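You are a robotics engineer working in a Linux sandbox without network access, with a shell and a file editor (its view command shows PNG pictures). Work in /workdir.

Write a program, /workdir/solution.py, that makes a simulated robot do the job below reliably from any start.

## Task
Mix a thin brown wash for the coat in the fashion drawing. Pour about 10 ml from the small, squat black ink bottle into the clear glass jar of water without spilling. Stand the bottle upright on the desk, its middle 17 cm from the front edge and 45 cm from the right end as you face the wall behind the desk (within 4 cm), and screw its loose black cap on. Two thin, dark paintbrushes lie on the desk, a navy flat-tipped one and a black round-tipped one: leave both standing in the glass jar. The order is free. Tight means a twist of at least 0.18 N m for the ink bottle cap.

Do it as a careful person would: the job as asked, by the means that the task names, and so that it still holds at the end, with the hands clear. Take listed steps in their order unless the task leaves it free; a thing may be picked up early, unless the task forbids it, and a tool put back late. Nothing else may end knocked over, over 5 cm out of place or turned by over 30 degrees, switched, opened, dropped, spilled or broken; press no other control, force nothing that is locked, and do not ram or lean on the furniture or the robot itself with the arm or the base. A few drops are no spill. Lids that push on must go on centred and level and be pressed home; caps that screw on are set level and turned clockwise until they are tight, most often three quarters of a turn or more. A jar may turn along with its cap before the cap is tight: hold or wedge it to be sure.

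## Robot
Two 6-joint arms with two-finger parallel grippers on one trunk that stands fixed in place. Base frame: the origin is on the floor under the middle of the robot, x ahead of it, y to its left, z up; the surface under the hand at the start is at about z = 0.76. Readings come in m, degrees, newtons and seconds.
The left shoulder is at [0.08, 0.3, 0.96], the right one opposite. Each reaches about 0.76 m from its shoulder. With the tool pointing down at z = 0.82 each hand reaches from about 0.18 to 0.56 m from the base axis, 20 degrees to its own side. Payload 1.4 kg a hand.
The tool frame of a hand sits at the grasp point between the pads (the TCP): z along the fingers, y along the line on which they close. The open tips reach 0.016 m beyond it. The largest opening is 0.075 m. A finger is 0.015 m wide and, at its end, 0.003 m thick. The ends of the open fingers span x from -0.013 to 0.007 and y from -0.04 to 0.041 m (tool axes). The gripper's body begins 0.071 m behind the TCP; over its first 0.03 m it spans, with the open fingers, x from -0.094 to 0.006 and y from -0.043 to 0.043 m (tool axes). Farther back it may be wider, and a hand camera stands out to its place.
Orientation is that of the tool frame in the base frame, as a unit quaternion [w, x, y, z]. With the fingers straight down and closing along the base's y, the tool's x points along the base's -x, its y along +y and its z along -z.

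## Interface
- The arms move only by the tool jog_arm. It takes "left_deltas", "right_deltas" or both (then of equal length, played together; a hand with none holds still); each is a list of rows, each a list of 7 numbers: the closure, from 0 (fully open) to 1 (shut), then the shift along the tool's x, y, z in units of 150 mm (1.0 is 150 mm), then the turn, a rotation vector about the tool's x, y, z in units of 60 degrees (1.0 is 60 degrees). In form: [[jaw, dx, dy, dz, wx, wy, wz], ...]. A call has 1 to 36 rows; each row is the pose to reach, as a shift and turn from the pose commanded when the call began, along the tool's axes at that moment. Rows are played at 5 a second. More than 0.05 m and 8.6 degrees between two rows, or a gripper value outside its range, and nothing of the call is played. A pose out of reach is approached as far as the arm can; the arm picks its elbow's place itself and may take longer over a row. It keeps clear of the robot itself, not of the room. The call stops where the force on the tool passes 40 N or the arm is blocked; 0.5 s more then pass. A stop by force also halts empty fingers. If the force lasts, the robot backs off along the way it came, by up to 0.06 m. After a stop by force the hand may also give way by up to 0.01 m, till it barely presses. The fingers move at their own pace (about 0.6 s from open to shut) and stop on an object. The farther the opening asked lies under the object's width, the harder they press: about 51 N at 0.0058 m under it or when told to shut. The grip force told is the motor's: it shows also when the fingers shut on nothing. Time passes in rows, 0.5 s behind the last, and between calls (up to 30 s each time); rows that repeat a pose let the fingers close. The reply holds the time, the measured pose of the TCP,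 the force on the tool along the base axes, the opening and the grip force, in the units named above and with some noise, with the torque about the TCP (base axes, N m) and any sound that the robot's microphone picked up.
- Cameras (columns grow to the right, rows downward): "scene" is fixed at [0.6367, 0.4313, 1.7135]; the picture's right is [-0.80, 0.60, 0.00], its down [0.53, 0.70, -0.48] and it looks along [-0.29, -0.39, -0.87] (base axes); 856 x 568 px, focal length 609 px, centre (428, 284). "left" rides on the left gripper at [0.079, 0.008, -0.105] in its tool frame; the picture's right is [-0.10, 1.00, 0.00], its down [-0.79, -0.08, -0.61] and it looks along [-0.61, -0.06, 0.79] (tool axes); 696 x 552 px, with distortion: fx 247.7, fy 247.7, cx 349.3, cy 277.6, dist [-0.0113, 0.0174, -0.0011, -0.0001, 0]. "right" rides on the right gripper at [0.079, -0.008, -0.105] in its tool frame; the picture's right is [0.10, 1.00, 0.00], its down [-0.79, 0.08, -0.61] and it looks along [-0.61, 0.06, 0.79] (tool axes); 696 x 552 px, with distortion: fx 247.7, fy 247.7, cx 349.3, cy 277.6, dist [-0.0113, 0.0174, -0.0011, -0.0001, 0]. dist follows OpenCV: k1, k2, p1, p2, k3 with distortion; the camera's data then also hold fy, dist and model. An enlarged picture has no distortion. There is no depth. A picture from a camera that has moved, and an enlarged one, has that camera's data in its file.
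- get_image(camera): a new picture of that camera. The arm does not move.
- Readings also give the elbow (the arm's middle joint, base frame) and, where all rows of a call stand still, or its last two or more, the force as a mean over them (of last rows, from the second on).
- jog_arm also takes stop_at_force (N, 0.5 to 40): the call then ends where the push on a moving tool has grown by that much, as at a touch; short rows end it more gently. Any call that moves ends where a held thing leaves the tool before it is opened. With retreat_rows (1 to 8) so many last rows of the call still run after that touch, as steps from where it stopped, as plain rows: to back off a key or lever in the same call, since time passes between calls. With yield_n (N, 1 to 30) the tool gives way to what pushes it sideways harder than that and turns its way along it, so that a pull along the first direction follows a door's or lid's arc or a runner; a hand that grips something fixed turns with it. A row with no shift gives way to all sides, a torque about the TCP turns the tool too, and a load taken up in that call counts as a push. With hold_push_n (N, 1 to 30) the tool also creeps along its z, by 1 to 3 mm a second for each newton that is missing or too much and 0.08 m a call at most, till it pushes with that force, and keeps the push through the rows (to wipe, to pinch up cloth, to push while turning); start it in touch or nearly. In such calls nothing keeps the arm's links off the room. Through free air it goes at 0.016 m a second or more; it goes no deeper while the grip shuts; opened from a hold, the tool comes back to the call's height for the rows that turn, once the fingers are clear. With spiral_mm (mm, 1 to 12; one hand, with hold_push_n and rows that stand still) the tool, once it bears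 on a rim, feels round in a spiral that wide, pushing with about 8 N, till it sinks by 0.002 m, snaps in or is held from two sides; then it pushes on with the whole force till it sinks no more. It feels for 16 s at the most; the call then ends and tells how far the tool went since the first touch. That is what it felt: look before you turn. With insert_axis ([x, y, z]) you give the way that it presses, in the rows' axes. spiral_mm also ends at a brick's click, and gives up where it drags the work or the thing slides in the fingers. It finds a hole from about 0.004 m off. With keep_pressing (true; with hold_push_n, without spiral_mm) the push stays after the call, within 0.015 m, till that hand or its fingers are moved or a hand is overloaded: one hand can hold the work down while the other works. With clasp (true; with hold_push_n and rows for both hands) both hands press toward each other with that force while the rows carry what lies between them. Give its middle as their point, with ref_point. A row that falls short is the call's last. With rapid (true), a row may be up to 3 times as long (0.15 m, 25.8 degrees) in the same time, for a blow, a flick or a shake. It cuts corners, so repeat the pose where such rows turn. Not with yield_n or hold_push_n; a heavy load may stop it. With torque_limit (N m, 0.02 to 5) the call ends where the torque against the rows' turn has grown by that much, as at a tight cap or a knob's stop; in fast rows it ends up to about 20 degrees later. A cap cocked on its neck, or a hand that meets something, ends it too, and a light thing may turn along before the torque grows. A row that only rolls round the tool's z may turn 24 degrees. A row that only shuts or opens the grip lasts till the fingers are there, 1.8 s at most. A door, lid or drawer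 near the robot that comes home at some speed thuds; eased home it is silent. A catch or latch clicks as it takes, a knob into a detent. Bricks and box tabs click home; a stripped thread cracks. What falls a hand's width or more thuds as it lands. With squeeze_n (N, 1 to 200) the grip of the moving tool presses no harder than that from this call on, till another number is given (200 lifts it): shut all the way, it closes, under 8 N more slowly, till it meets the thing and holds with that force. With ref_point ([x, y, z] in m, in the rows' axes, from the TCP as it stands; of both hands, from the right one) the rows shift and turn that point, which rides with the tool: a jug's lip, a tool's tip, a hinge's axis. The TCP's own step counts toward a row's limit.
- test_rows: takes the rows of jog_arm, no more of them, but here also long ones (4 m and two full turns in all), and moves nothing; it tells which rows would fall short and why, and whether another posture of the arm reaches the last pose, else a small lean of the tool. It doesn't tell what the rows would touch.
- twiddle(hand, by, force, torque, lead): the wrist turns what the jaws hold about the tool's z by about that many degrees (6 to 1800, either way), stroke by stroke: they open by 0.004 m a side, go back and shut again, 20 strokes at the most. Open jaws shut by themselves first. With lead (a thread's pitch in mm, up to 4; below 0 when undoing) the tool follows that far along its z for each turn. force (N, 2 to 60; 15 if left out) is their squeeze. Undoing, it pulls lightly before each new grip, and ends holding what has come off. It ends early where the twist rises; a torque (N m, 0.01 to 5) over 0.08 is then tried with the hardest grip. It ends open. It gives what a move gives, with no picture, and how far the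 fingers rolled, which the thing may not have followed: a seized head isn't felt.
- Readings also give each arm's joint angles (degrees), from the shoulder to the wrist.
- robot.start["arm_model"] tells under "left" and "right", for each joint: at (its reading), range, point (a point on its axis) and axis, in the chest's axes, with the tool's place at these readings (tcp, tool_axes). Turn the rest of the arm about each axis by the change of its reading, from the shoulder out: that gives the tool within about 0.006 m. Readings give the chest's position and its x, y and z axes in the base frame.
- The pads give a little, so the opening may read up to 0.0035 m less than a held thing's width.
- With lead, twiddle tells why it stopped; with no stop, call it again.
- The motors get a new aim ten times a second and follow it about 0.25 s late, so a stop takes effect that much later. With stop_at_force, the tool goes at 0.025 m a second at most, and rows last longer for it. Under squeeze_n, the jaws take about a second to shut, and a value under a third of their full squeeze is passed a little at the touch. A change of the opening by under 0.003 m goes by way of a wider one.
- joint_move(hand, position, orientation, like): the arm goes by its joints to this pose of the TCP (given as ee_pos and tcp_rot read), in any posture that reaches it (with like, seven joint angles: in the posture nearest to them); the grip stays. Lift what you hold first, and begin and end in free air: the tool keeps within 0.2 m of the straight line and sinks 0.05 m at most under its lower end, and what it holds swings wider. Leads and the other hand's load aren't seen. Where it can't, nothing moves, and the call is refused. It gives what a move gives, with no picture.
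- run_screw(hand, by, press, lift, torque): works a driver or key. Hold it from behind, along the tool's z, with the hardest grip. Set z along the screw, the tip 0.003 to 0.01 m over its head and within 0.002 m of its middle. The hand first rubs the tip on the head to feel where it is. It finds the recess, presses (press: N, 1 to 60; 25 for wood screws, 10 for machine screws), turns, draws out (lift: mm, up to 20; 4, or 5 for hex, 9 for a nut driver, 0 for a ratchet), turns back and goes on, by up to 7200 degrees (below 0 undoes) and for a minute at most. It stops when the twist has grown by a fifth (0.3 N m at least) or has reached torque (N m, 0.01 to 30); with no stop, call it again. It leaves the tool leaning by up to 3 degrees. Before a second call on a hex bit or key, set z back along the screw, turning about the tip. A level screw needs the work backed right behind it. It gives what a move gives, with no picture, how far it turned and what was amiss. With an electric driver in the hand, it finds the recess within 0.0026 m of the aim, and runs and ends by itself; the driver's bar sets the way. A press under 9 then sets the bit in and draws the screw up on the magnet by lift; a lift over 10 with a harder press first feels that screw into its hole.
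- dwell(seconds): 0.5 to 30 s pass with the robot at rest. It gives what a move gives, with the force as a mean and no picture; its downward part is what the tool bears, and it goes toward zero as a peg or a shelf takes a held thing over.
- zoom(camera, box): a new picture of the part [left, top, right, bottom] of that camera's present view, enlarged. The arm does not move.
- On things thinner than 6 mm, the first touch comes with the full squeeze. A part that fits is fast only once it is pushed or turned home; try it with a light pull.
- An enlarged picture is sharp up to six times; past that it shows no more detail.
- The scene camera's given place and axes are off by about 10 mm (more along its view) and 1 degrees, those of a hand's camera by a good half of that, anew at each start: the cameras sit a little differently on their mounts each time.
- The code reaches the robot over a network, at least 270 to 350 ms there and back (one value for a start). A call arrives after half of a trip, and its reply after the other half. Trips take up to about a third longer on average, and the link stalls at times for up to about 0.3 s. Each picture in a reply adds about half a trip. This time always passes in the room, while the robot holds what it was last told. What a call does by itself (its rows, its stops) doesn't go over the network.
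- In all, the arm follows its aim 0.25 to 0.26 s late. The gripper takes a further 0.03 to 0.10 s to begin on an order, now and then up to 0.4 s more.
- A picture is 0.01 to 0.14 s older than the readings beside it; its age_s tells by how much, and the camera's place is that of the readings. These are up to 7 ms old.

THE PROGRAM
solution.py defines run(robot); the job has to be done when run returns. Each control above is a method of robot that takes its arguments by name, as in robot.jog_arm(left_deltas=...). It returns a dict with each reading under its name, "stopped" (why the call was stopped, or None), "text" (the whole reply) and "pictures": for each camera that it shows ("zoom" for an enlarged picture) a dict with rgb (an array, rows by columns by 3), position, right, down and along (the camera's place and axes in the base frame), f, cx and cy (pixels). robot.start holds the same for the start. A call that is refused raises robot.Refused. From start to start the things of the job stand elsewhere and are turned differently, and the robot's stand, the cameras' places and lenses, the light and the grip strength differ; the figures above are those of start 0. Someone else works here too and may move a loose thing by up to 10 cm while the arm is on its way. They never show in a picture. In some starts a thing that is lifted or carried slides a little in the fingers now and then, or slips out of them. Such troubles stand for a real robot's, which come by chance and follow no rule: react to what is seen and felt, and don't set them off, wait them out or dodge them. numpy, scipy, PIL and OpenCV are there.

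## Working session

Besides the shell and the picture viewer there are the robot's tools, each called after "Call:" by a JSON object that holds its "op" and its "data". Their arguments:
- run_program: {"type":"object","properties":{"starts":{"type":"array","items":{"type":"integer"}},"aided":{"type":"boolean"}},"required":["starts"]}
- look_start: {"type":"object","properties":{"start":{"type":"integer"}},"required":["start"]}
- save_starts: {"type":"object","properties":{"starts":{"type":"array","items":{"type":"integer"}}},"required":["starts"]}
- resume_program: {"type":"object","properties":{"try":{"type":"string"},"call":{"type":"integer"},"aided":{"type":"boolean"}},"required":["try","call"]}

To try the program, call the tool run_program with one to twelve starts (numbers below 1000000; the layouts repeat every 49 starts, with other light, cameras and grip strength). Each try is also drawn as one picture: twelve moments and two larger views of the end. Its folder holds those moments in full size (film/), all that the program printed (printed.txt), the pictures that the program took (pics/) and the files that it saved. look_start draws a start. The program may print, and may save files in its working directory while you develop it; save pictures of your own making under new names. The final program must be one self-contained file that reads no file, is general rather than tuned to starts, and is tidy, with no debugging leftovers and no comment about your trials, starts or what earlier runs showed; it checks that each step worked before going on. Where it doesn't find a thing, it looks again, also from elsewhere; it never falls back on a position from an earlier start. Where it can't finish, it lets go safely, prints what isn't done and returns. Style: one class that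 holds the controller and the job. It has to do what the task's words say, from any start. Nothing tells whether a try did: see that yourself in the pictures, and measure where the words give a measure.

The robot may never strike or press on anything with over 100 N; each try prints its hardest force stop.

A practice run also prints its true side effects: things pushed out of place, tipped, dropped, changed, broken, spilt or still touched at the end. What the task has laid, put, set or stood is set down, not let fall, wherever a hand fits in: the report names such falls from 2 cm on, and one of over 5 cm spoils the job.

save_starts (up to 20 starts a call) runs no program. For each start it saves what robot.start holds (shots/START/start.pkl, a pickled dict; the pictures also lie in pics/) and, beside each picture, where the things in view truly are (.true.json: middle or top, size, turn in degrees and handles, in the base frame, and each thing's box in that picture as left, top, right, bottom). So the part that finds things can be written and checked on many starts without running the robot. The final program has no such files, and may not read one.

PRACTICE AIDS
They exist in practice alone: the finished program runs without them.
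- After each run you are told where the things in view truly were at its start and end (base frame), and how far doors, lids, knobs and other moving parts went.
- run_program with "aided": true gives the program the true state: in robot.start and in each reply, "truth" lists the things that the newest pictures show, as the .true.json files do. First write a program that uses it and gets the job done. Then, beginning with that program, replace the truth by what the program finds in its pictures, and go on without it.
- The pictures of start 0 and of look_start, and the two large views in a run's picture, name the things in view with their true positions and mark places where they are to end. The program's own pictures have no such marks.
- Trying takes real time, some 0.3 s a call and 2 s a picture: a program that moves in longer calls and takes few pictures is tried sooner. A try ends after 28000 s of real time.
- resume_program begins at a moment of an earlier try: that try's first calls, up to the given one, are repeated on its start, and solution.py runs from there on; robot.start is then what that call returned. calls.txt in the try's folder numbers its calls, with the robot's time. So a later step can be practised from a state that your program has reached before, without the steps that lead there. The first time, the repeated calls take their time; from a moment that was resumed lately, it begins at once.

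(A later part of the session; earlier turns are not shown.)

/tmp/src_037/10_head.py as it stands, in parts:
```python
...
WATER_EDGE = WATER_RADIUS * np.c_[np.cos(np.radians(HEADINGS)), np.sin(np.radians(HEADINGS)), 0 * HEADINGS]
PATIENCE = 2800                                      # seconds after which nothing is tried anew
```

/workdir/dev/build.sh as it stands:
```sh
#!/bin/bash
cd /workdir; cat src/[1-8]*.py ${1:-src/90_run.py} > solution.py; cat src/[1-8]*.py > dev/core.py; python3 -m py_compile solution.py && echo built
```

Call:
{"op": "resume_program", "data": {"try": "037_start1043", "call": 383}}

```text
start 1043: the program ran to its end; ended at 1028 s after 64 calls; force stops 1, the hardest at 40 N; side effects: none; picture: runs/039_start1043/film.png
truly, at the start (base frame, m): ink bottle middle [0.471, -0.334, 0.784], turned 62.0 degrees; jar of clean water middle [0.406, -0.033, 0.814], turned 116.0 degrees; front right of the desk top [0.38, -0.3, 0.76], turned -90.0 degrees; navy flat brush middle [0.319, 0.07, 0.763], turned -90.0 degrees; black round brush middle [0.48, 0.27, 0.763], turned 90.0 degrees; green sketching pencil middle [0.555, -0.264, 0.764], turned 7.0 degrees; blunt red pencil middle [0.587, -0.275, 0.764], turned 6.0 degrees; eraser middle [0.55, -0.45, 0.766], turned -70.0 degrees; coat study middle [0.695, 0.238, 0.76], its own corners [[0.548, 0.345, 0.76], [0.545, 0.135, 0.76], [0.842, 0.131, 0.76], [0.845, 0.341, 0.76]], 100% lying open; hair dryer middle [0.735, -0.371, 0.787], turned -91.0 degrees; green paint palette middle [0.705, 0.452, 0.762], turned -91.0 degrees; hair dryer's key middle [0.749, -0.416, 0.804], slid to -0.0 (shut 0.0, open 0.002); cap of the olive green tube middle [0.563, 0.639,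 0.775], turned -101.0 degrees; ink bottle cap middle [0.664, 0.042, 0.766], turned -90.0 degrees; long yellow brush middle [0.656, -0.006, 0.765], turned 132.0 degrees; charcoal pencil middle [0.678, -0.032, 0.764], turned -37.0 degrees
truly, at the end (base frame, m): ink bottle middle [0.419, -0.149, 0.784], turned -79.0 degrees; jar of clean water middle [0.406, -0.033, 0.814], turned 116.0 degrees; front right of the desk top [0.38, -0.3, 0.76], turned -90.0 degrees; navy flat brush middle [0.411, -0.015, 0.85], turned -18.0 degrees; black round brush middle [0.418, -0.04, 0.836], turned 45.0 degrees; eraser middle [0.55, -0.45, 0.766], turned -70.0 degrees; tube of olive green paint middle [0.616, 0.629, 0.768], turned -101.0 degrees; cap of the burnt sienna tube middle [0.593, 0.469, 0.772], turned -90.0 degrees
truly, parts that move: hair dryer's key slides from 0 (shut) to 2 (open) mm: -0 at the start, -0 to -0 on the way, -0 at the end; warm lamp head turns from -35 (shut) to 35 (open) degrees: -0 at the start, -0 to -0 on the way, -0 at the end
resuming /workdir/runs/037_start1043/stand_brush383.key 0.0010000000000000009
DUMP stand_brush383 after call 383 t 856.5
[383 856s] > stand_brush navy brush
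[383 856s] > pick left navy brush
[384 856s] jar [None] [-2.  -1.5  0. ] [([-2.0, -1.0], 0.34)] steep [0.86] shown [1.0] 
[387 868s] close left navy brush  sup 0.92 [ 0.  -1.9 -1.4] [-0.2  0.  -0. ] at [0.421 0.071 0.762] tilt 90.0 
[390 875s] press 2.5 [1.7, -0.7, 3.0] M [0.0, -0.05, -0.02] z 15.9
[391 878s] shut left 0.0032 35.6 tip z -0.3
[391 878s] hold left navy brush 0.0032 35.6 lean 0 F [1.9, -0.6, 4.1]
[392 879s] press 0 [-0.3, 0.2, 0.7] M [0.02, 0.02, -0.04] z 2.3
[396 892s] > observe right
[401 905s] > observe right
[406 918s] > show_brush left
[408 923s] swivel [None] 29.25 best 1.00 at 29.5 open 0.0028 believed [ 0.444 -0.045  1.003] tilt 51 
[408 923s] > observe right
[413 936s] swivel [None, 'right'] 29.5 best 2.00 at 29.5 open 0.0028 believed [ 0.444 -0.045  1.003] tilt 51 
[416 949s] swivel [None] None best 0.50 at -1.0 open 0.0028 believed [ 0.416 -0.018  0.987] tilt 7 
[416 949s] > observe right
[421 964s] swivel [None, 'right'] 0.0 best 1.46 at 0.0 open 0.0028 believed [ 0.416 -0.018  0.987] tilt 7 
[422 964s] jar [None] [-2.  -1.4  0. ] [([-2.0, -1.0], 0.32)] steep [0.86] shown [1.0] 
[431 976s] > observe right
[436 994s] jar ['right'] [ 1.3  3.7 -0. ] [([1.0, 4.0], 0.47)] steep [0.81] shown [1.0] 
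[436 994s] jar seen True
[436 994s] > let_go left
[439 1005s] > observe right
[442 1012s] > observe right
[447 1028s] standing navy brush True tilt 31
[447 1028s] END {'cap screwed down', 'bottle in its place', 'cap tight', 'ink poured', 'cap on', 'black brush in the jar', 'navy brush in the jar', 'desk surveyed'}
```

```bash
cd /workdir; nproc; for d in runs/036_* runs/037_*; do echo $d $(stat -c %y $d/pics/000_scene.png | cut -c12-19) $(stat -c %y $d/printed.txt | cut -c12-19) $(wc -l < $d/calls.txt); done; dev/build.sh; python3 - <<'E'
import ast,re
s=open('/workdir/solution.py').read(); t=ast.parse(s)
print('lines',s.count('\n'),'long',[i+1 for i,l in enumerate(s.split('\n')) if len(l)>120])
names=[n.name for n in ast.walk(t) if isinstance(n,(ast.FunctionDef,ast.ClassDef))]
for n in t.body:
    if isinstance(n,ast.Assign):
        names+=[x.id for tg in n.targets for x in ast.walk(tg) if isinstance(x,ast.Name)]
    if isinstance(n,(ast.Import,ast.ImportFrom)): names+=[(a.asname or a.name) for a in n.names]
print('unused',[n for n in set(names) if len(re.findall(r'\b'+n+r'\b',s))<2])
attrs=set(re.findall(r'self\.(\w+)',s)); print('attr once',[a for a in attrs if len(re.findall(r'\b'+a+r'\b',s))<2])
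defs={n.name for n in ast.walk(t) if isinstance(n,ast.FunctionDef)}
init=set(re.findall(r'self\.(\w+)(?:, self\.\w+)* = ',s))
print('undefined attrs',[a for a in attrs if a not in defs and a not in init])
print([l for l in s.split('\n') if re.search(r'print\(|open\(|pickle|imwrite|truth|TODO|trial|start \d|debug',l)])
E
python3 -m pyflakes solution.py 2>&1 | head; cat src/30_vision.py | sed -n '1,60p'
```

```text
2
runs/036_start248 00:00:00 06:36:34 489
runs/036_start273 00:00:00 06:20:50 349
runs/036_start274 00:00:00 06:25:41 434
runs/036_start281 00:00:00 06:46:47 607
runs/036_start285 00:00:00 06:29:45 455
runs/036_start286 00:00:00 06:23:26 410
runs/036_start287 00:00:00 06:25:39 367
runs/037_start1032 00:00:00 07:46:13 322
runs/037_start1037 00:00:00 07:49:59 488
runs/037_start1040 00:00:00 07:34:25 354
runs/037_start1043 00:00:00 08:10:38 689
runs/037_start1065 00:00:00 07:45:14 414
runs/037_start1069 00:00:00 07:46:04 475
runs/037_start1071 00:00:00 07:38:32 363
built
lines 2417 long []
unused ['__init__']
attr once []
undefined attrs []
['def footprint(view, points):', '    mask = (sample(bare, uv) > 0.99) & (footprint(view, plan.points) < 0.003)', '        trials = np.array([(hit(nudged(T, x), directions) - points)[:, :2].ravel() * 1000', '        weight = 1 / np.sqrt(1 + (trials[0] / max(2 * np.median(np.abs(trials[0])), 0.4)) ** 2)', '        J = (trials[1:] - trials[0]).T / 0.01 * weight[:, None]', '        T = nudged(T, -np.linalg.solve(J.T @ J + 1e-3 * np.eye(6), J.T @ (trials[0] * weight)))', '        weight = (footprint(view, plan.points) < 0.008) / (footprint(view, plan.points) + 0.002)', '                weight = shown(view, p, posts) * (steep > 0.3) * steep ** 2 / (footprint(view, p) * 1000 + 0.7) ** 2', "            print(f'Trouble: {trouble}.')",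 "        print('Not done: ' + ', '.join(missing) + '.' if missing else 'The job is done.')"]
python3.13: No module named pyflakes


# ---------------------------------------------------------------- pictures

def make_view(picture, T=None):
    """A picture with its lens and pose, and with its colours sorted."""
    if T is None:
        u, _, v = np.linalg.svd(np.c_[picture['right'], picture['down'], picture['along']])
        T = pose(u @ v, picture['position'])
    rgb = np.asarray(picture['rgb'])
    log = np.log(cv2.GaussianBlur(rgb.astype(np.float32), (0, 0), 0.8) + 4)
    red, yellow = log[..., 0] - log[..., 1], log[..., 1] - log[..., 2]
    desk = (red > 0.1) & (red < 0.56) & (yellow > 0.54) & (log[..., 0] > 4.1)
    grey = rgb.astype(np.float32) @ np.float32([0.35, 0.5, 0.15]) + 5
    return SimpleNamespace(
        rgb=rgb, T=T, f=picture['f'], centre=np.array([picture['cx'], picture['cy']]) - 0.5,
        dist=np.asarray(picture.get('dist', np.zeros(5)), float), hand=None, clear=np.ones(rgb.shape[:2], bool),
        desk=desk, light=np.log(grey), bright=grey / desk_level(grey, desk, np.percentile(grey, 70)),
        pale=1 - yellow / desk_level(yellow, desk, 0.75))


def layer(view, name):
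    """One of a view's images: those that it holds, or how dark, inky, watery or wet each pixel looks."""
    if name == 'dark':
        return np.clip((0.8 - view.bright) / 0.5, 0, 1)
    if name == 'inky':
        return np.clip((0.85 - view.bright) / 0.25, 0, 1)
    if name == 'wet':
        return (0.5 * view.pale - view.light).astype(np.float32)
    if name == 'watery':
        return np.clip(view.pale / 0.24, 0, 1) * np.clip((0.8 - view.pale) / 0.15, 0, 1) * (view.bright > 0.5)
    return np.asarray(getattr(view, name), np.float32)


def desk_level(image, desk, default):
    """The value that an image has on the bare desk around each pixel."""
    usual = np.median(image[desk]) if desk.mean() > 0.01 else default
    mask = desk.astype(np.float32)
    total, count = (cv2.GaussianBlur(cv2.resize(a, None, fx=0.125, fy=0.125, interpolation=cv2.INTER_AREA), (0, 0), 5)
                    for a in (image * mask, mask))
    return cv2.resize((total + 0.03 * usual) / (count + 0.03), image.shape[::-1])


def project(view, points):
    """Pixels of points in the base frame; far outside the picture for points that it cannot show."""
    if np.size(points) > 300000:
        return np.concatenate([project(view, part) for part in np.array_split(points, 16)])
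    X = (np.asarray(points, float) - view.T[:3, 3]) @ view.T[:3, :3]
    z = np.maximum(X[..., 2], 1e-4)
    x, y = X[..., 0] / z, X[..., 1] / z
    r = np.minimum(x * x + y * y, 4.0)
    k1, k2, p1, p2, _ = view.dist
    g = 1 + k1 * r + k2 * r * r
    uv = np.stack([x * g + 2 * p1 * x * y + p2 * (r + 2 * x * x), y * g + p1 * (r + 2 * y * y) + 2 * p2 * x * y], -1)
    return np.where((r < 4.0)[..., None], view.centre + view.f * uv, -9999.0)


def rays(view, uv):
    """Directions, in the camera's frame, through pixels."""
    n = (np.asarray(uv, float).reshape(-1, 1, 2) - view.centre) / view.f
```

```bash
cd /workdir && sed -i 's/^PATIENCE = 2800 /PATIENCE = 2100 /' src/10_head.py && sed -i 's/trials/misses/g' src/30_vision.py && grep -n "misses" src/30_vision.py && dev/build.sh && tail -5 solution.py && awk 'length>120' solution.py | wc -l && cp solution.py /tmp/final_v1.py
```

```text
153:    """The camera pose near T whose rays meet the desk at the points, the misses in mm, and the fit's sharpness."""
155:        misses = np.array([(hit(nudged(T, x), directions) - points)[:, :2].ravel() * 1000
157:        weight = 1 / np.sqrt(1 + (misses[0] / max(2 * np.median(np.abs(misses[0])), 0.4)) ** 2)
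158:        J = (misses[1:] - misses[0]).T / 0.01 * weight[:, None]
159:        T = nudged(T, -np.linalg.solve(J.T @ J + 1e-3 * np.eye(6), J.T @ (misses[0] * weight)))
built
        print('Not done: ' + ', '.join(missing) + '.' if missing else 'The job is done.')


def run(robot):
    InkWash(robot).work()
0
```

```bash
cd /workdir && sed -n 150,163p src/30_vision.py
```

```text
def fit_camera(T, directions, points):
    """The camera pose near T whose rays meet the desk at the points, the misses in mm, and the fit's sharpness."""
    for _ in range(4):
        misses = np.array([(hit(nudged(T, x), directions) - points)[:, :2].ravel() * 1000
                           for x in np.r_[np.zeros((1, 6)), 0.01 * np.eye(6)]])
        weight = 1 / np.sqrt(1 + (misses[0] / max(2 * np.median(np.abs(misses[0])), 0.4)) ** 2)
        J = (misses[1:] - misses[0]).T / 0.01 * weight[:, None]
        T = nudged(T, -np.linalg.solve(J.T @ J + 1e-3 * np.eye(6), J.T @ (misses[0] * weight)))
    return T, (hit(T, directions) - points)[:, :2].ravel() * 1000, J.T @ J


def locate(view, plan, reference, rough):
```

Call:
{"op": "run_program", "data": {"starts": [1045,1050,1051,1055,1056,1059,1062,1066,1073,1077]}}

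```text
start 1045: the program ran to its end; ended at 802 s after 361 calls; force stops 0; side effects: none; picture: runs/040_start1045/film.png
truly, at the start (base frame, m): ink bottle middle [0.52, -0.202, 0.784], turned -1.0 degrees; jar of clean water middle [0.439, 0.015, 0.814], turned -27.0 degrees; front right of the desk top [0.43, -0.25, 0.76], turned -90.0 degrees; navy flat brush middle [0.369, 0.12, 0.763], turned -90.0 degrees; black round brush middle [0.53, 0.32, 0.763], turned 90.0 degrees; green sketching pencil middle [0.605, -0.214, 0.764], turned 7.0 degrees; eraser middle [0.6, -0.4, 0.766], turned -70.0 degrees; blunt red pencil middle [0.637, -0.225, 0.764], turned 6.0 degrees; hair dryer middle [0.785, -0.321, 0.787], turned -91.0 degrees; coat study middle [0.745, 0.288, 0.76], its own corners [[0.598, 0.395, 0.76], [0.595, 0.185, 0.76], [0.892, 0.181, 0.76], [0.895, 0.391, 0.76]], 100% lying open; ink bottle cap middle [0.714, 0.092, 0.766], turned -90.0 degrees; navy fine liner middle [0.706, 0.06, 0.765], turned -48.0 degrees; hair dryer's key middle [0.799, -0.366, 0.804], slid to -0.0 (shut 0.0, open 0.002); long yellow brush middle [0.706, 0.044, 0.765], turned 132.0 degrees; green paint palette middle [0.755, 0.502, 0.762], turned -91.0 degrees
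truly, at the end (base frame, m): ink bottle middle [0.468, -0.099, 0.784], turned 35.0 degrees; jar of clean water middle [0.439, 0.015, 0.814], turned -27.0 degrees; front right of the desk top [0.43, -0.25, 0.76], turned -90.0 degrees; navy flat brush middle [0.455, 0.021, 0.85], turned 95.0 degrees; black round brush middle [0.445, 0.009, 0.832], turned 12.0 degrees; eraser middle [0.6, -0.4, 0.766], turned -70.0 degrees
truly, parts that move: hair dryer's key slides from 0 (shut) to 2 (open) mm: -0 at the start, -0 to -0 on the way, -0 at the end; warm lamp head turns from -35 (shut) to 35 (open) degrees: -0 at the start, -0 to -0 on the way, -0 at the end
The job is done.

start 1050: the program ran to its end; ended at 731 s after 337 calls; force stops 0; side effects: none; picture: runs/040_start1050/film.png
truly, at the start (base frame, m): ink bottle middle [0.474, -0.221, 0.784], turned 176.0 degrees; jar of clean water middle [0.395, 0.142, 0.814], turned 89.0 degrees; front right of the desk top [0.38, -0.3, 0.76], turned -90.0 degrees; navy flat brush middle [0.319, 0.07, 0.763], turned -90.0 degrees; black round brush middle [0.48, 0.27, 0.763], turned 90.0 degrees; green sketching pencil middle [0.555, -0.264, 0.764], turned 7.0 degrees; blunt red pencil middle [0.587, -0.275, 0.764], turned 6.0 degrees; eraser middle [0.55, -0.45, 0.766], turned -70.0 degrees; cap of the burnt sienna tube middle [0.593, 0.469, 0.772], turned -90.0 degrees; coat study middle [0.695, 0.238, 0.76], its own corners [[0.548, 0.345, 0.76], [0.545, 0.135, 0.76], [0.842, 0.131, 0.76], [0.845, 0.341, 0.76]], 100% lying open; hair dryer middle [0.735, -0.371, 0.787], turned -91.0 degrees; green paint palette middle [0.705, 0.452, 0.762], turned -91.0 degrees; ink bottle cap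 middle [0.664, 0.042, 0.766], turned -90.0 degrees; cap of the olive green tube middle [0.563, 0.639, 0.775], turned -101.0 degrees; long yellow brush middle [0.656, -0.006, 0.765], turned 132.0 degrees; charcoal pencil middle [0.678, -0.032, 0.764], turned -37.0 degrees
truly, at the end (base frame, m): ink bottle middle [0.418, -0.15, 0.784], turned 90.0 degrees; jar of clean water middle [0.395, 0.142, 0.814], turned 89.0 degrees; front right of the desk top [0.38, -0.3, 0.76], turned -90.0 degrees; navy flat brush middle [0.394, 0.16, 0.85], turned 144.0 degrees; black round brush middle [0.403, 0.14, 0.832], turned 18.0 degrees; eraser middle [0.55, -0.45, 0.766], turned -70.0 degrees; cap of the burnt sienna tube middle [0.593, 0.469, 0.772], turned -90.0 degrees
truly, parts that move: warm lamp head turns from -35 (shut) to 35 (open) degrees: -0 at the start, -0 to -0 on the way, -0 at the end; hair dryer's key slides from 0 (shut) to 2 (open) mm: -0 at the start, -0 to -0 on the way, -0 at the end
The job is done.

start 1051: the program ran to its end; ended at 787 s after 356 calls; force stops 0; side effects: none; picture: runs/040_start1051/film.png
truly, at the start (base frame, m): ink bottle middle [0.472, -0.193, 0.784], turned 117.0 degrees; jar of clean water middle [0.481, 0.009, 0.814], turned 4.0 degrees; front right of the desk top [0.38, -0.25, 0.76], turned -90.0 degrees; navy flat brush middle [0.319, 0.12, 0.763], turned -90.0 degrees; black round brush middle [0.48, 0.32, 0.763], turned 90.0 degrees; green sketching pencil middle [0.555, -0.214, 0.764], turned 7.0 degrees; eraser middle [0.55, -0.4, 0.766], turned -70.0 degrees; blunt red pencil middle [0.587, -0.225, 0.764], turned 6.0 degrees; cap of the burnt sienna tube middle [0.593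, 0.519, 0.772], turned -90.0 degrees; hair dryer middle [0.735, -0.321, 0.787], turned -91.0 degrees; coat study middle [0.695, 0.288, 0.76], its own corners [[0.548, 0.395, 0.76], [0.545, 0.185, 0.76], [0.842, 0.181, 0.76], [0.845, 0.391, 0.76]], 100% lying open; ink bottle cap middle [0.664, 0.092, 0.766], turned -90.0 degrees; hair dryer's key middle [0.749, -0.366, 0.804], slid to -0.0 (shut 0.0, open 0.002); navy fine liner middle [0.656, 0.06, 0.765], turned -48.0 degrees; long yellow brush middle [0.656, 0.044, 0.765], turned 132.0 degrees; green paint palette middle [0.705, 0.502, 0.762], turned -91.0 degrees
truly, at the end (base frame, m): ink bottle middle [0.418, -0.098, 0.784], turned 12.0 degrees; jar of clean water middle [0.481, 0.009, 0.814], turned 4.0 degrees; front right of the desk top [0.38, -0.25, 0.76], turned -90.0 degrees; navy flat brush middle [0.464, 0.007, 0.85], turned 102.0 degrees; black round brush middle [0.494, -0.006, 0.84], turned 45.0 degrees; cap of the olive green tube middle [0.563, 0.689, 0.775], turned -101.0 degrees; cap of the burnt sienna tube middle [0.593, 0.519, 0.772], turned -90.0 degrees; tube of olive green paint middle [0.616, 0.679, 0.768], turned -101.0 degrees; eraser middle [0.55, -0.4, 0.766], turned -70.0 degrees; cap of the yellow ochre tube middle [0.591, 0.752, 0.775], turned -88.0 degrees; cap of the burnt umber tube middle [0.553, 0.815, 0.775], turned -94.0 degrees
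truly, parts that move: hair dryer's key slides from 0 (shut) to 2 (open) mm: -0 at the start, -0 to -0 on the way, -0 at the end; warm lamp head turns from -35 (shut) to 35 (open) degrees: -0 at the start, -0 to -0 on the way, -0 at the end
The job is done.

start 1055: the program ran to its end; ended at 2288 s after 848 calls; force stops 0; side effects: water jar tipped; spilled 252 ml or g; water jar was pushed out of place; something was spilt; picture: runs/040_start1055/film.png
truly, at the start (base frame, m): ink bottle middle [0.444, -0.343, 0.784], turned -85.0 degrees; jar of clean water middle [0.48, 0.127, 0.814], turned 14.0 degrees; front right of the desk top [0.38, -0.3, 0.76], turned -90.0 degrees; navy flat brush middle [0.319, 0.07, 0.763], turned -90.0 degrees; black round brush middle [0.48, 0.27, 0.763], turned 90.0 degrees; green sketching pencil middle [0.555, -0.264, 0.764], turned 7.0 degrees; blunt red pencil middle [0.587, -0.275, 0.764], turned 6.0 degrees; eraser middle [0.55, -0.45, 0.766], turned -70.0 degrees; cap of the burnt sienna tube middle [0.593, 0.469, 0.772], turned -90.0 degrees; hair dryer middle [0.735, -0.371, 0.787], turned -91.0 degrees; coat study middle [0.695, 0.238, 0.76], its own corners [[0.548, 0.345, 0.76], [0.545, 0.135, 0.76], [0.842, 0.131, 0.76], [0.845, 0.341, 0.76]], 100% lying open; green paint palette middle [0.705, 0.452, 0.762], turned -91.0 degrees; cap of the olive green tube middle [0.563, 0.639, 0.775], turned -101.0 degrees; ink bottle cap middle [0.664, 0.042, 0.766], turned -90.0 degrees; long yellow brush middle [0.656, -0.006, 0.765], turned 132.0 degrees; charcoal pencil middle [0.678, -0.032, 0.764], turned -37.0 degrees
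truly, at the end (base frame, m): ink bottle middle [0.398, -0.187, 0.784], turned 125.0 degrees; jar of clean water middle [0.498, 0.067, 0.799], turned 5.0 degrees; front right of the desk top [0.38, -0.3, 0.76], turned -90.0 degrees; navy flat brush middle [0.319, 0.069, 0.763], turned -89.0 degrees; black round brush middle [0.48, 0.27, 0.763], turned 90.0 degrees; cap of the olive green tube middle [0.563, 0.639, 0.775], turned -101.0 degrees; eraser middle [0.55, -0.45, 0.766], turned -70.0 degrees; tube of olive green paint middle [0.616, 0.629, 0.768], turned -101.0 degrees; cap of the burnt sienna tube middle [0.593, 0.469, 0.772], turned -90.0 degrees; ink bottle cap middle [0.395, -0.245, 0.766], turned -68.0 degrees
truly, parts that move: warm lamp head turns from -35 (shut) to 35 (open) degrees: -0 at the start, -0 to -0 on the way, -0 at the end; hair dryer's key slides from 0 (shut) to 2 (open) mm: -0 at the start, -0 to -0 on the way, -0 at the end
Trouble: the bottle is not where it was.
Trouble: the jar is not to be seen.
Trouble: the jar is not to be seen.
Trouble: the jar is not to be seen.
Trouble: the jar is not to be seen.
Trouble: the jar is not to be seen.
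Trouble: the jar is not to be seen.
Trouble: the jar is not to be seen.
Trouble: the jar is not to be seen.
Not done: cap on, cap screwed down, cap tight, bottle in its place, black brush in the jar, navy brush in the jar, bottle seen in its place.

start 1056: the program ran to its end; ended at 2037 s after 792 calls; force stops 0; side effects: none; picture: runs/040_start1056/film.png
truly, at the start (base frame, m): ink bottle middle [0.471, -0.298, 0.784], turned 41.0 degrees; jar of clean water middle [0.478, 0.129, 0.814], turned 20.0 degrees; front right of the desk top [0.38, -0.3, 0.76], turned -90.0 degrees; navy flat brush middle [0.319, 0.07, 0.763], turned -90.0 degrees; black round brush middle [0.48, 0.27, 0.763], turned 90.0 degrees; eraser middle [0.55, -0.45, 0.766], turned -70.0 degrees; cap of the burnt sienna tube middle [0.593, 0.469, 0.772], turned -90.0 degrees; coat study middle [0.695, 0.238, 0.76], its own corners [[0.548, 0.345, 0.76], [0.545, 0.135, 0.76], [0.842, 0.131, 0.76], [0.845, 0.341, 0.76]], 100% lying open; green paint palette middle [0.705, 0.452, 0.762], turned -91.0 degrees; green sketching pencil middle [0.555, -0.264, 0.764], turned 7.0 degrees; cap of the olive green tube middle [0.563, 0.639, 0.775], turned -101.0 degrees; ink bottle cap middle [0.664, 0.042, 0.766], turned -90.0 degrees; blunt red pencil middle [0.587, -0.275, 0.764], turned 6.0 degrees; tube of olive green paint middle [0.616, 0.629, 0.768], turned -101.0 degrees; navy fine liner middle [0.656, 0.01, 0.765], turned -48.0 degrees; rinse cup middle [0.808, 0.283, 0.807], turned -90.0 degrees
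truly, at the end (base frame, m): ink bottle middle [0.396, -0.148, 0.784], turned -167.0 degrees; jar of clean water middle [0.478, 0.129, 0.814], turned 20.0 degrees; front right of the desk top [0.38, -0.3, 0.76], turned -90.0 degrees; navy flat brush middle [0.319, 0.07, 0.763], turned -90.0 degrees; black round brush middle [0.489, 0.114, 0.839], turned 31.0 degrees; cap of the olive green tube middle [0.563, 0.639, 0.775], turned -101.0 degrees; eraser middle [0.55, -0.45, 0.766], turned -70.0 degrees; cap of the burnt umber tube middle [0.553, 0.765, 0.775], turned -94.0 degrees; tube of olive green paint middle [0.616, 0.629, 0.768], turned -101.0 degrees; cap of the yellow ochre tube middle [0.591, 0.702, 0.775], turned -88.0 degrees; cap of the burnt sienna tube middle [0.593, 0.469, 0.772], turned -90.0 degrees; tube of burnt umber paint middle [0.607, 0.761, 0.768], turned -94.0 degrees
truly, parts that move: warm lamp head turns from -35 (shut) to 35 (open) degrees: -0 at the start, -0 to -0 on the way, -0 at the end; hair dryer's key slides from 0 (shut) to 2 (open) mm: -0 at the start, -0 to -0 on the way, -0 at the end
Trouble: the navy brush is not to be seen.
Trouble: the navy brush is not to be seen.
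Trouble: the navy brush is not to be seen.
Trouble: the navy brush is not to be seen.
Trouble: the navy brush is not to be seen.
Trouble: the navy brush is not to be seen.
Not done: navy brush in the jar.

start 1059: the program ran to its end; ended at 842 s after 400 calls; force stops 0; side effects: none; picture: runs/040_start1059/film.png
truly, at the start (base frame, m): ink bottle middle [0.528, -0.328, 0.784], turned 132.0 degrees; jar of clean water middle [0.514, -0.007, 0.814], turned -102.0 degrees; front right of the desk top [0.43, -0.3, 0.76], turned -90.0 degrees; navy flat brush middle [0.369, 0.07, 0.763], turned -90.0 degrees; black round brush middle [0.53, 0.27, 0.763], turned 90.0 degrees; cap of the burnt sienna tube middle [0.643, 0.469, 0.772], turned -90.0 degrees; eraser middle [0.6, -0.45, 0.766], turned -70.0 degrees; coat study middle [0.745, 0.238, 0.76], its own corners [[0.598, 0.345, 0.76], [0.595, 0.135, 0.76], [0.892, 0.131, 0.76], [0.895, 0.341, 0.76]], 100% lying open; green paint palette middle [0.755, 0.452, 0.762], turned -91.0 degrees; cap of the olive green tube middle [0.613, 0.639, 0.775], turned -101.0 degrees; green sketching pencil middle [0.605, -0.264, 0.764], turned 7.0 degrees; ink bottle cap middle [0.714, 0.042, 0.766], turned -90.0 degrees; tube of olive green paint middle [0.666, 0.629, 0.768], turned -101.0 degrees; navy fine liner middle [0.706, 0.01, 0.765], turned -48.0 degrees; blunt red pencil middle [0.637, -0.275, 0.764], turned 6.0 degrees
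truly, at the end (base frame, m): ink bottle middle [0.469, -0.147, 0.784], turned 21.0 degrees; jar of clean water middle [0.514, -0.007, 0.814], turned -102.0 degrees; front right of the desk top [0.43, -0.3, 0.76], turned -90.0 degrees; navy flat brush middle [0.5, -0.017, 0.85], turned -17.0 degrees; black round brush middle [0.514, -0.016, 0.833], turned 3.0 degrees; eraser middle [0.6, -0.45, 0.766], turned -70.0 degrees
truly, parts that move: warm lamp head turns from -35 (shut) to 35 (open) degrees: -0 at the start, -0 to -0 on the way, -0 at the end; hair dryer's key slides from 0 (shut) to 2 (open) mm: -0 at the start, -0 to -0 on the way, -0 at the end
The job is done.

start 1062: the program ran to its end; ended at 675 s after 300 calls; force stops 0; side effects: none; picture: runs/040_start1062/film.png
truly, at the start (base frame, m): ink bottle middle [0.483, -0.193, 0.784], turned -67.0 degrees; jar of clean water middle [0.466, 0.151, 0.814], turned 165.0 degrees; front right of the desk top [0.38, -0.3, 0.76], turned -90.0 degrees; navy flat brush middle [0.319, 0.07, 0.763], turned -90.0 degrees; black round brush middle [0.48, 0.27, 0.763], turned 90.0 degrees; green sketching pencil middle [0.555, -0.264, 0.764], turned 7.0 degrees; blunt red pencil middle [0.587, -0.275, 0.764], turned 6.0 degrees; eraser middle [0.55, -0.45, 0.766], turned -70.0 degrees; cap of the burnt sienna tube middle [0.593, 0.469, 0.772], turned -90.0 degrees; coat study middle [0.695, 0.238, 0.76], its own corners [[0.548, 0.345, 0.76], [0.545, 0.135, 0.76], [0.842, 0.131, 0.76], [0.845, 0.341, 0.76]], 100% lying open; hair dryer middle [0.735, -0.371, 0.787], turned -91.0 degrees; green paint palette middle [0.705, 0.452, 0.762], turned -91.0 degrees; ink bottle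 cap middle [0.664, 0.042, 0.766], turned -90.0 degrees; cap of the olive green tube middle [0.563, 0.639, 0.775], turned -101.0 degrees; long yellow brush middle [0.656, -0.006, 0.765], turned 132.0 degrees; charcoal pencil middle [0.678, -0.032, 0.764], turned -37.0 degrees
truly, at the end (base frame, m): ink bottle middle [0.396, -0.155, 0.784], turned 81.0 degrees; jar of clean water middle [0.466, 0.151, 0.814], turned 165.0 degrees; front right of the desk top [0.38, -0.3, 0.76], turned -90.0 degrees; navy flat brush middle [0.465, 0.134, 0.849], turned 2.0 degrees; black round brush middle [0.478, 0.142, 0.837], turned 31.0 degrees; cap of the olive green tube middle [0.563, 0.639, 0.775], turned -101.0 degrees; cap of the burnt umber tube middle [0.553, 0.765, 0.775], turned -94.0 degrees; eraser middle [0.55, -0.45, 0.766], turned -70.0 degrees; tube of olive green paint middle [0.616, 0.629, 0.768], turned -101.0 degrees; cap of the yellow ochre tube middle [0.591, 0.702, 0.775], turned -88.0 degrees; cap of the burnt sienna tube middle [0.593, 0.469, 0.772], turned -90.0 degrees; tube of burnt umber paint middle [0.607, 0.761, 0.768], turned -94.0 degrees
truly, parts that move: warm lamp head turns from -35 (shut) to 35 (open) degrees: -0 at the start, -0 to -0 on the way, -0 at the end; hair dryer's key slides from 0 (shut) to 2 (open) mm: -0 at the start, -0 to -0 on the way, -0 at the end
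The job is done.

start 1066: the program ran to its end; ended at 780 s after 359 calls; force stops 0; side effects: none; picture: runs/040_start1066/film.png
truly, at the start (base frame, m): ink bottle middle [0.536, -0.301, 0.784], turned 50.0 degrees; jar of clean water middle [0.415, -0.033, 0.814], turned -164.0 degrees; front right of the desk top [0.43, -0.3, 0.76], turned -90.0 degrees; navy flat brush middle [0.369, 0.07, 0.763], turned -90.0 degrees; black round brush middle [0.53, 0.27, 0.763], turned 90.0 degrees; cap of the burnt sienna tube middle [0.643, 0.469, 0.772], turned -90.0 degrees; eraser middle [0.6, -0.45, 0.766], turned -70.0 degrees; coat study middle [0.745, 0.238, 0.76], its own corners [[0.598, 0.345, 0.76], [0.595, 0.135, 0.76], [0.892, 0.131, 0.76], [0.895, 0.341, 0.76]], 100% lying open; green paint palette middle [0.755, 0.452, 0.762], turned -91.0 degrees; cap of the olive green tube middle [0.613, 0.639, 0.775], turned -101.0 degrees; ink bottle cap middle [0.714, 0.042, 0.766], turned -90.0 degrees; tube of olive green paint middle [0.666, 0.629, 0.768], turned -101.0 degrees; green sketching pencil middle [0.605, -0.264, 0.764], turned 7.0 degrees; navy fine liner middle [0.706, 0.01, 0.765], turned -48.0 degrees
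truly, at the end (base frame, m): ink bottle middle [0.47, -0.148, 0.784], turned -86.0 degrees; jar of clean water middle [0.415, -0.033, 0.814], turned -164.0 degrees; front right of the desk top [0.43, -0.3, 0.76], turned -90.0 degrees; navy flat brush middle [0.419, -0.045, 0.854], turned 71.0 degrees; black round brush middle [0.418, -0.039, 0.832], turned 1.0 degrees; cap of the olive green tube middle [0.613, 0.639, 0.775], turned -101.0 degrees; eraser middle [0.6, -0.45, 0.766], turned -70.0 degrees
truly, parts that move: warm lamp head turns from -35 (shut) to 35 (open) degrees: -0 at the start, -0 to -0 on the way, -0 at the end; hair dryer's key slides from 0 (shut) to 2 (open) mm: -0 at the start, -0 to -0 on the way, -0 at the end
The job is done.

start 1073: the program ran to its end; ended at 1531 s after 637 calls; force stops 0; side effects: none; picture: runs/040_start1073/film.png
truly, at the start (base frame, m): ink bottle middle [0.537, -0.293, 0.784], turned 155.0 degrees; jar of clean water middle [0.416, 0.02, 0.814], turned -81.0 degrees; front right of the desk top [0.43, -0.3, 0.76], turned -90.0 degrees; navy flat brush middle [0.369, 0.07, 0.763], turned -90.0 degrees; black round brush middle [0.53, 0.27, 0.763], turned 90.0 degrees; cap of the burnt sienna tube middle [0.643, 0.469, 0.772], turned -90.0 degrees; eraser middle [0.6, -0.45, 0.766], turned -70.0 degrees; coat study middle [0.745, 0.238, 0.76], its own corners [[0.598, 0.345, 0.76], [0.595, 0.135, 0.76], [0.892, 0.131, 0.76], [0.895, 0.341, 0.76]], 100% lying open; green paint palette middle [0.755, 0.452, 0.762], turned -91.0 degrees; green sketching pencil middle [0.605, -0.264, 0.764], turned 7.0 degrees; cap of the olive green tube middle [0.613, 0.639, 0.775], turned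 -101.0 degrees; ink bottle cap middle [0.714, 0.042, 0.766], turned -90.0 degrees; blunt red pencil middle [0.637, -0.275, 0.764], turned 6.0 degrees; tube of olive green paint middle [0.666, 0.629, 0.768], turned -101.0 degrees; navy fine liner middle [0.706, 0.01, 0.765], turned -48.0 degrees; long yellow brush middle [0.706, -0.006, 0.765], turned 132.0 degrees
truly, at the end (base frame, m): ink bottle middle [0.471, -0.151, 0.784], turned 46.0 degrees; jar of clean water middle [0.416, 0.02, 0.814], turned -81.0 degrees; front right of the desk top [0.43, -0.3, 0.76], turned -90.0 degrees; navy flat brush middle [0.409, 0.037, 0.851], turned 141.0 degrees; black round brush middle [0.409, 0.014, 0.832], turned -4.0 degrees; eraser middle [0.6, -0.45, 0.766], turned -70.0 degrees
truly, parts that move: warm lamp head turns from -35 (shut) to 35 (open) degrees: -0 at the start, -0 to -0 on the way, -0 at the end; hair dryer's key slides from 0 (shut) to 2 (open) mm: -0 at the start, -0 to -0 on the way, -0 at the end
Trouble: the right hand has missed the cap.
Trouble: the right hand has missed the cap.
Trouble: the right hand has missed the cap.
Trouble: the right hand has missed the cap.
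Trouble: the right hand has missed the cap.
Trouble: the right hand has missed the cap.
Not done: cap screwed down, cap tight.

start 1077: the program ran to its end; ended at 911 s after 416 calls; force stops 0; side effects: none; picture: runs/040_start1077/film.png
truly, at the start (base frame, m): ink bottle middle [0.469, -0.251, 0.784], turned 97.0 degrees; jar of clean water middle [0.423, 0.008, 0.814], turned 0.0 degrees; front right of the desk top [0.38, -0.3, 0.76], turned -90.0 degrees; navy flat brush middle [0.319, 0.07, 0.763], turned -90.0 degrees; black round brush middle [0.48, 0.27, 0.763], turned 90.0 degrees; green sketching pencil middle [0.555, -0.264, 0.764], turned 7.0 degrees; blunt red pencil middle [0.587, -0.275, 0.764], turned 6.0 degrees; eraser middle [0.55, -0.45, 0.766], turned -70.0 degrees; coat study middle [0.695, 0.238, 0.76], its own corners [[0.548, 0.345, 0.76], [0.545, 0.135, 0.76], [0.842, 0.131, 0.76], [0.845, 0.341, 0.76]], 100% lying open; hair dryer middle [0.735, -0.371, 0.787], turned -91.0 degrees; green paint palette middle [0.705, 0.452, 0.762], turned -91.0 degrees; hair dryer's key middle [0.749, -0.416, 0.804], slid to -0.0 (shut 0.0, open 0.002); ink bottle cap middle [0.664, 0.042, 0.766], turned -90.0 degrees; cap of the olive green tube middle [0.563, 0.639, 0.775], turned -101.0 degrees; long yellow brush middle [0.656, -0.006, 0.765], turned 132.0 degrees; navy fine liner middle [0.656, 0.01, 0.765], turned -48.0 degrees
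truly, at the end (base frame, m): ink bottle middle [0.421, -0.151, 0.784], turned -153.0 degrees; jar of clean water middle [0.423, 0.008, 0.814], turned 0.0 degrees; front right of the desk top [0.38, -0.3, 0.76], turned -90.0 degrees; navy flat brush middle [0.42, -0.009, 0.85], turned -12.0 degrees; black round brush middle [0.431, -0.003, 0.836], turned 18.0 degrees; cap of the olive green tube middle [0.563, 0.639, 0.775], turned -101.0 degrees; cap of the burnt umber tube middle [0.553, 0.765, 0.775], turned -94.0 degrees; tube of olive green paint middle [0.616, 0.629, 0.768], turned -101.0 degrees; cap of the yellow ochre tube middle [0.591, 0.702, 0.775], turned -88.0 degrees; eraser middle [0.55, -0.45, 0.766], turned -70.0 degrees; cap of the burnt sienna tube middle [0.593, 0.469, 0.772], turned -90.0 degrees; tube of burnt umber paint middle [0.607, 0.761, 0.768], turned -94.0 degrees
truly, parts that move: hair dryer's key slides from 0 (shut) to 2 (open) mm: -0 at the start, -0 to -0 on the way, -0 at the end; warm lamp head turns from -35 (shut) to 35 (open) degrees: -0 at the start, -0 to -0 on the way, -0 at the end
Trouble: the right hand was stopped: stopped in row 12 (right hand): the held thing left the tool; the commanded pose is now the measured one.
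The job is done.
```

```bash
cd /workdir; for d in runs/040_*; do echo $d $(stat -c %y $d/printed.txt | cut -c12-19) $(wc -l < $d/calls.txt); done; ls runs/040_start1055/pics | grep png | head -110 | tr '\n' ' ' | sed 's/.png//g'; echo; ls runs/040_start1073/pics | grep png | sed -n '25,110p' | tr '\n' ' ' | sed 's/.png//g'
```

```text
runs/040_start1045 09:59:07 361
runs/040_start1050 09:52:21 337
runs/040_start1051 09:53:59 356
runs/040_start1055 11:37:15 848
runs/040_start1056 10:32:57 792
runs/040_start1059 09:56:13 400
runs/040_start1062 09:50:16 300
runs/040_start1066 09:54:45 359
runs/040_start1073 10:25:36 637
runs/040_start1077 10:05:45 416
000_left 000_right 000_scene 009_scene 010_zoom 011_zoom 012_zoom 013_zoom 014_zoom 015_zoom 019_left 023_left 027_left 031_left 035_left 041_left 045_left 052_right 056_right 060_right 064_right 068_right 072_right 076_right 080_zoom 083_right 084_zoom 087_zoom 093_zoom 097_zoom 100_zoom 105_zoom 109_left 110_zoom 116_zoom 120_zoom 131_zoom 133_zoom 134_zoom 138_left 139_zoom 158_zoom 159_zoom 162_right 163_zoom 168_right 169_zoom 173_left 174_zoom 183_zoom 192_zoom 195_zoom 198_zoom 210_zoom 211_right 212_zoom 218_zoom 226_zoom 229_zoom 230_zoom 231_zoom 232_zoom 233_zoom 234_zoom 237_left 240_left 243_left 247_left 251_left 256_right 259_right 262_right 266_right 269_right 271_zoom 273_zoom 274_zoom 275_zoom 276_zoom 277_zoom 280_left 283_left 286_left 289_left 294_left 299_right 302_right 306_right 309_right 313_right 319_zoom 320_zoom 321_zoom 322_zoom 323_zoom 324_zoom 327_left 331_left 334_left 337_left 340_left 344_right 348_right 351_right 354_right 357_right 360_zoom 362_zoom 363_zoom 364_zoom 
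081_zoom 086_right 087_zoom 097_zoom 107_zoom 111_zoom 115_left 116_zoom 120_zoom 123_zoom 127_left 128_zoom 134_zoom 138_zoom 146_zoom 149_zoom 150_zoom 153_left 154_zoom 170_zoom 171_zoom 174_left 176_zoom 179_zoom 187_zoom 191_zoom 193_zoom 202_zoom 203_right 204_zoom 206_zoom 222_right 223_zoom 226_zoom 236_zoom 237_zoom 238_zoom 239_zoom 240_zoom 241_zoom 244_left 248_left 251_left 254_left 257_left 262_right 265_right 268_right 272_right 276_right 280_right 281_zoom 283_zoom 297_zoom 298_zoom 299_zoom 301_zoom 302_zoom 303_zoom 306_left 309_left 312_left 315_left 320_left 324_right 327_right 331_right 334_right 337_right 341_right 342_zoom 347_zoom 355_zoom 356_zoom 357_zoom 358_zoom 359_zoom 360_zoom 363_left 367_left 370_left 373_left 376_left 380_right 383_right 387_right 
```

View /workdir/runs/040_start1055/film.png

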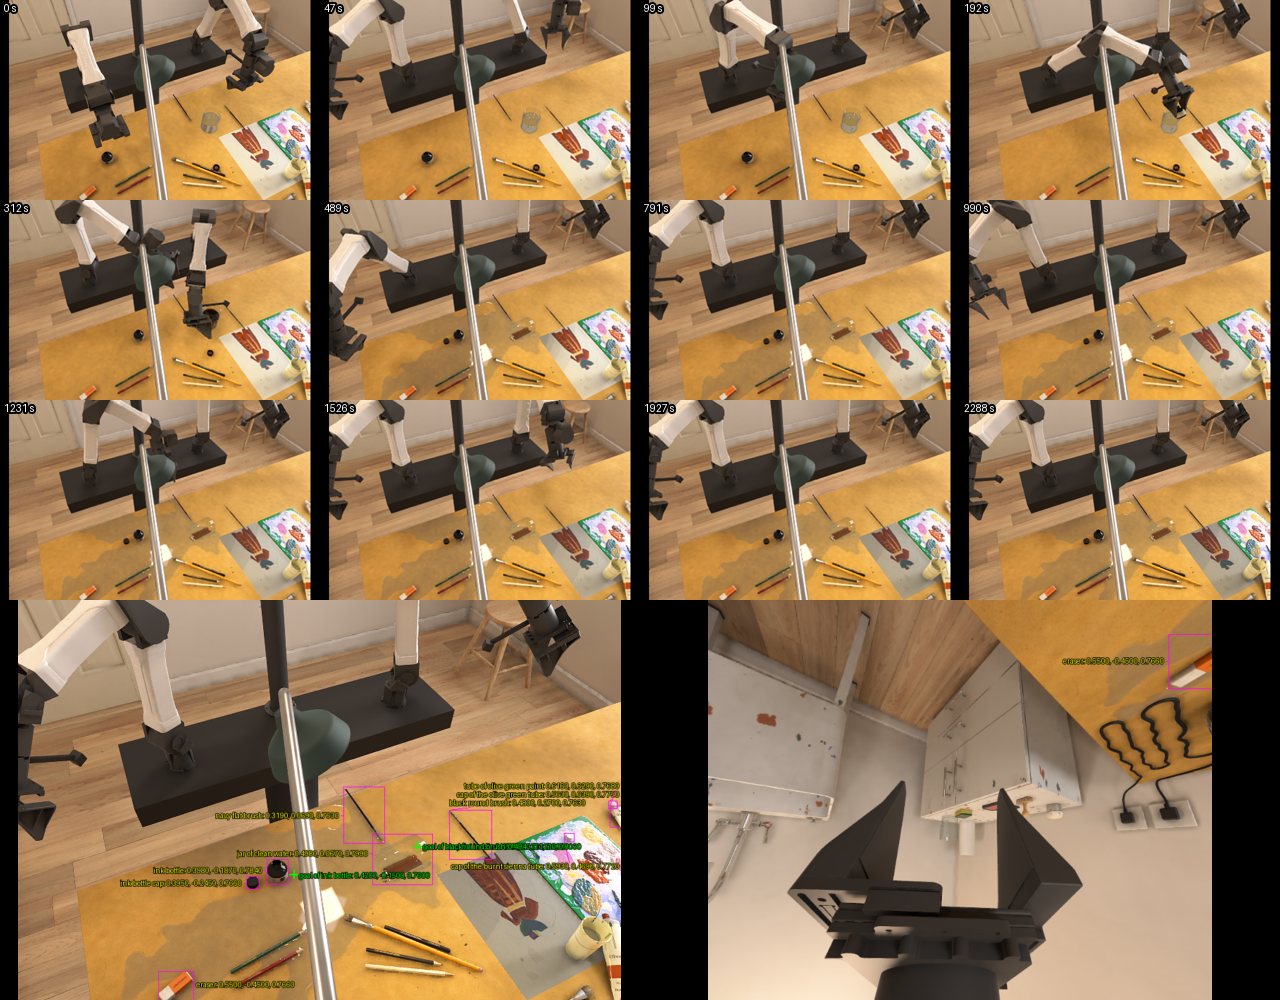

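View /workdir/runs/040_start1073/film.png

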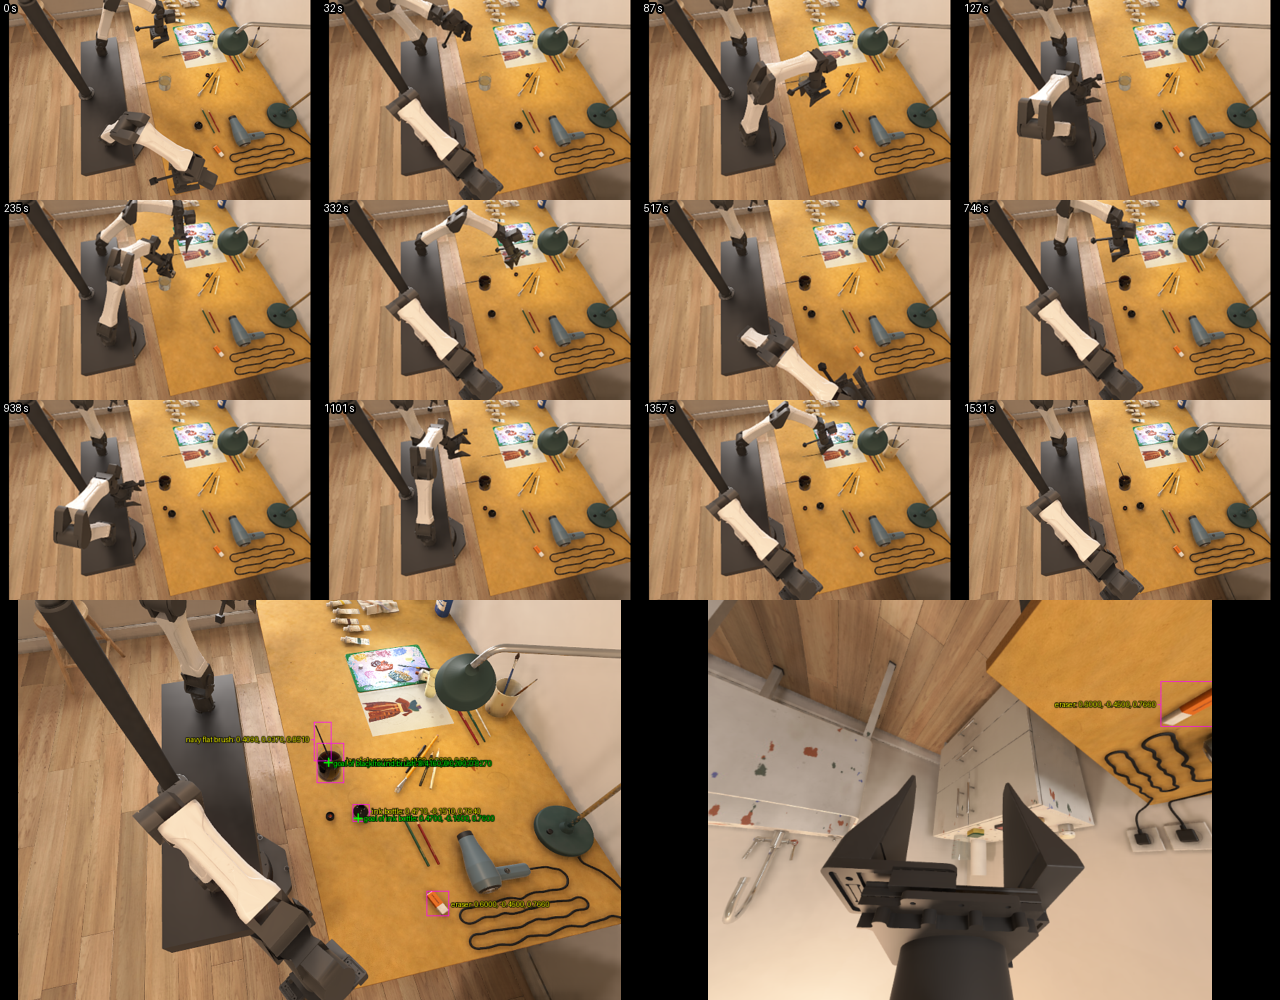

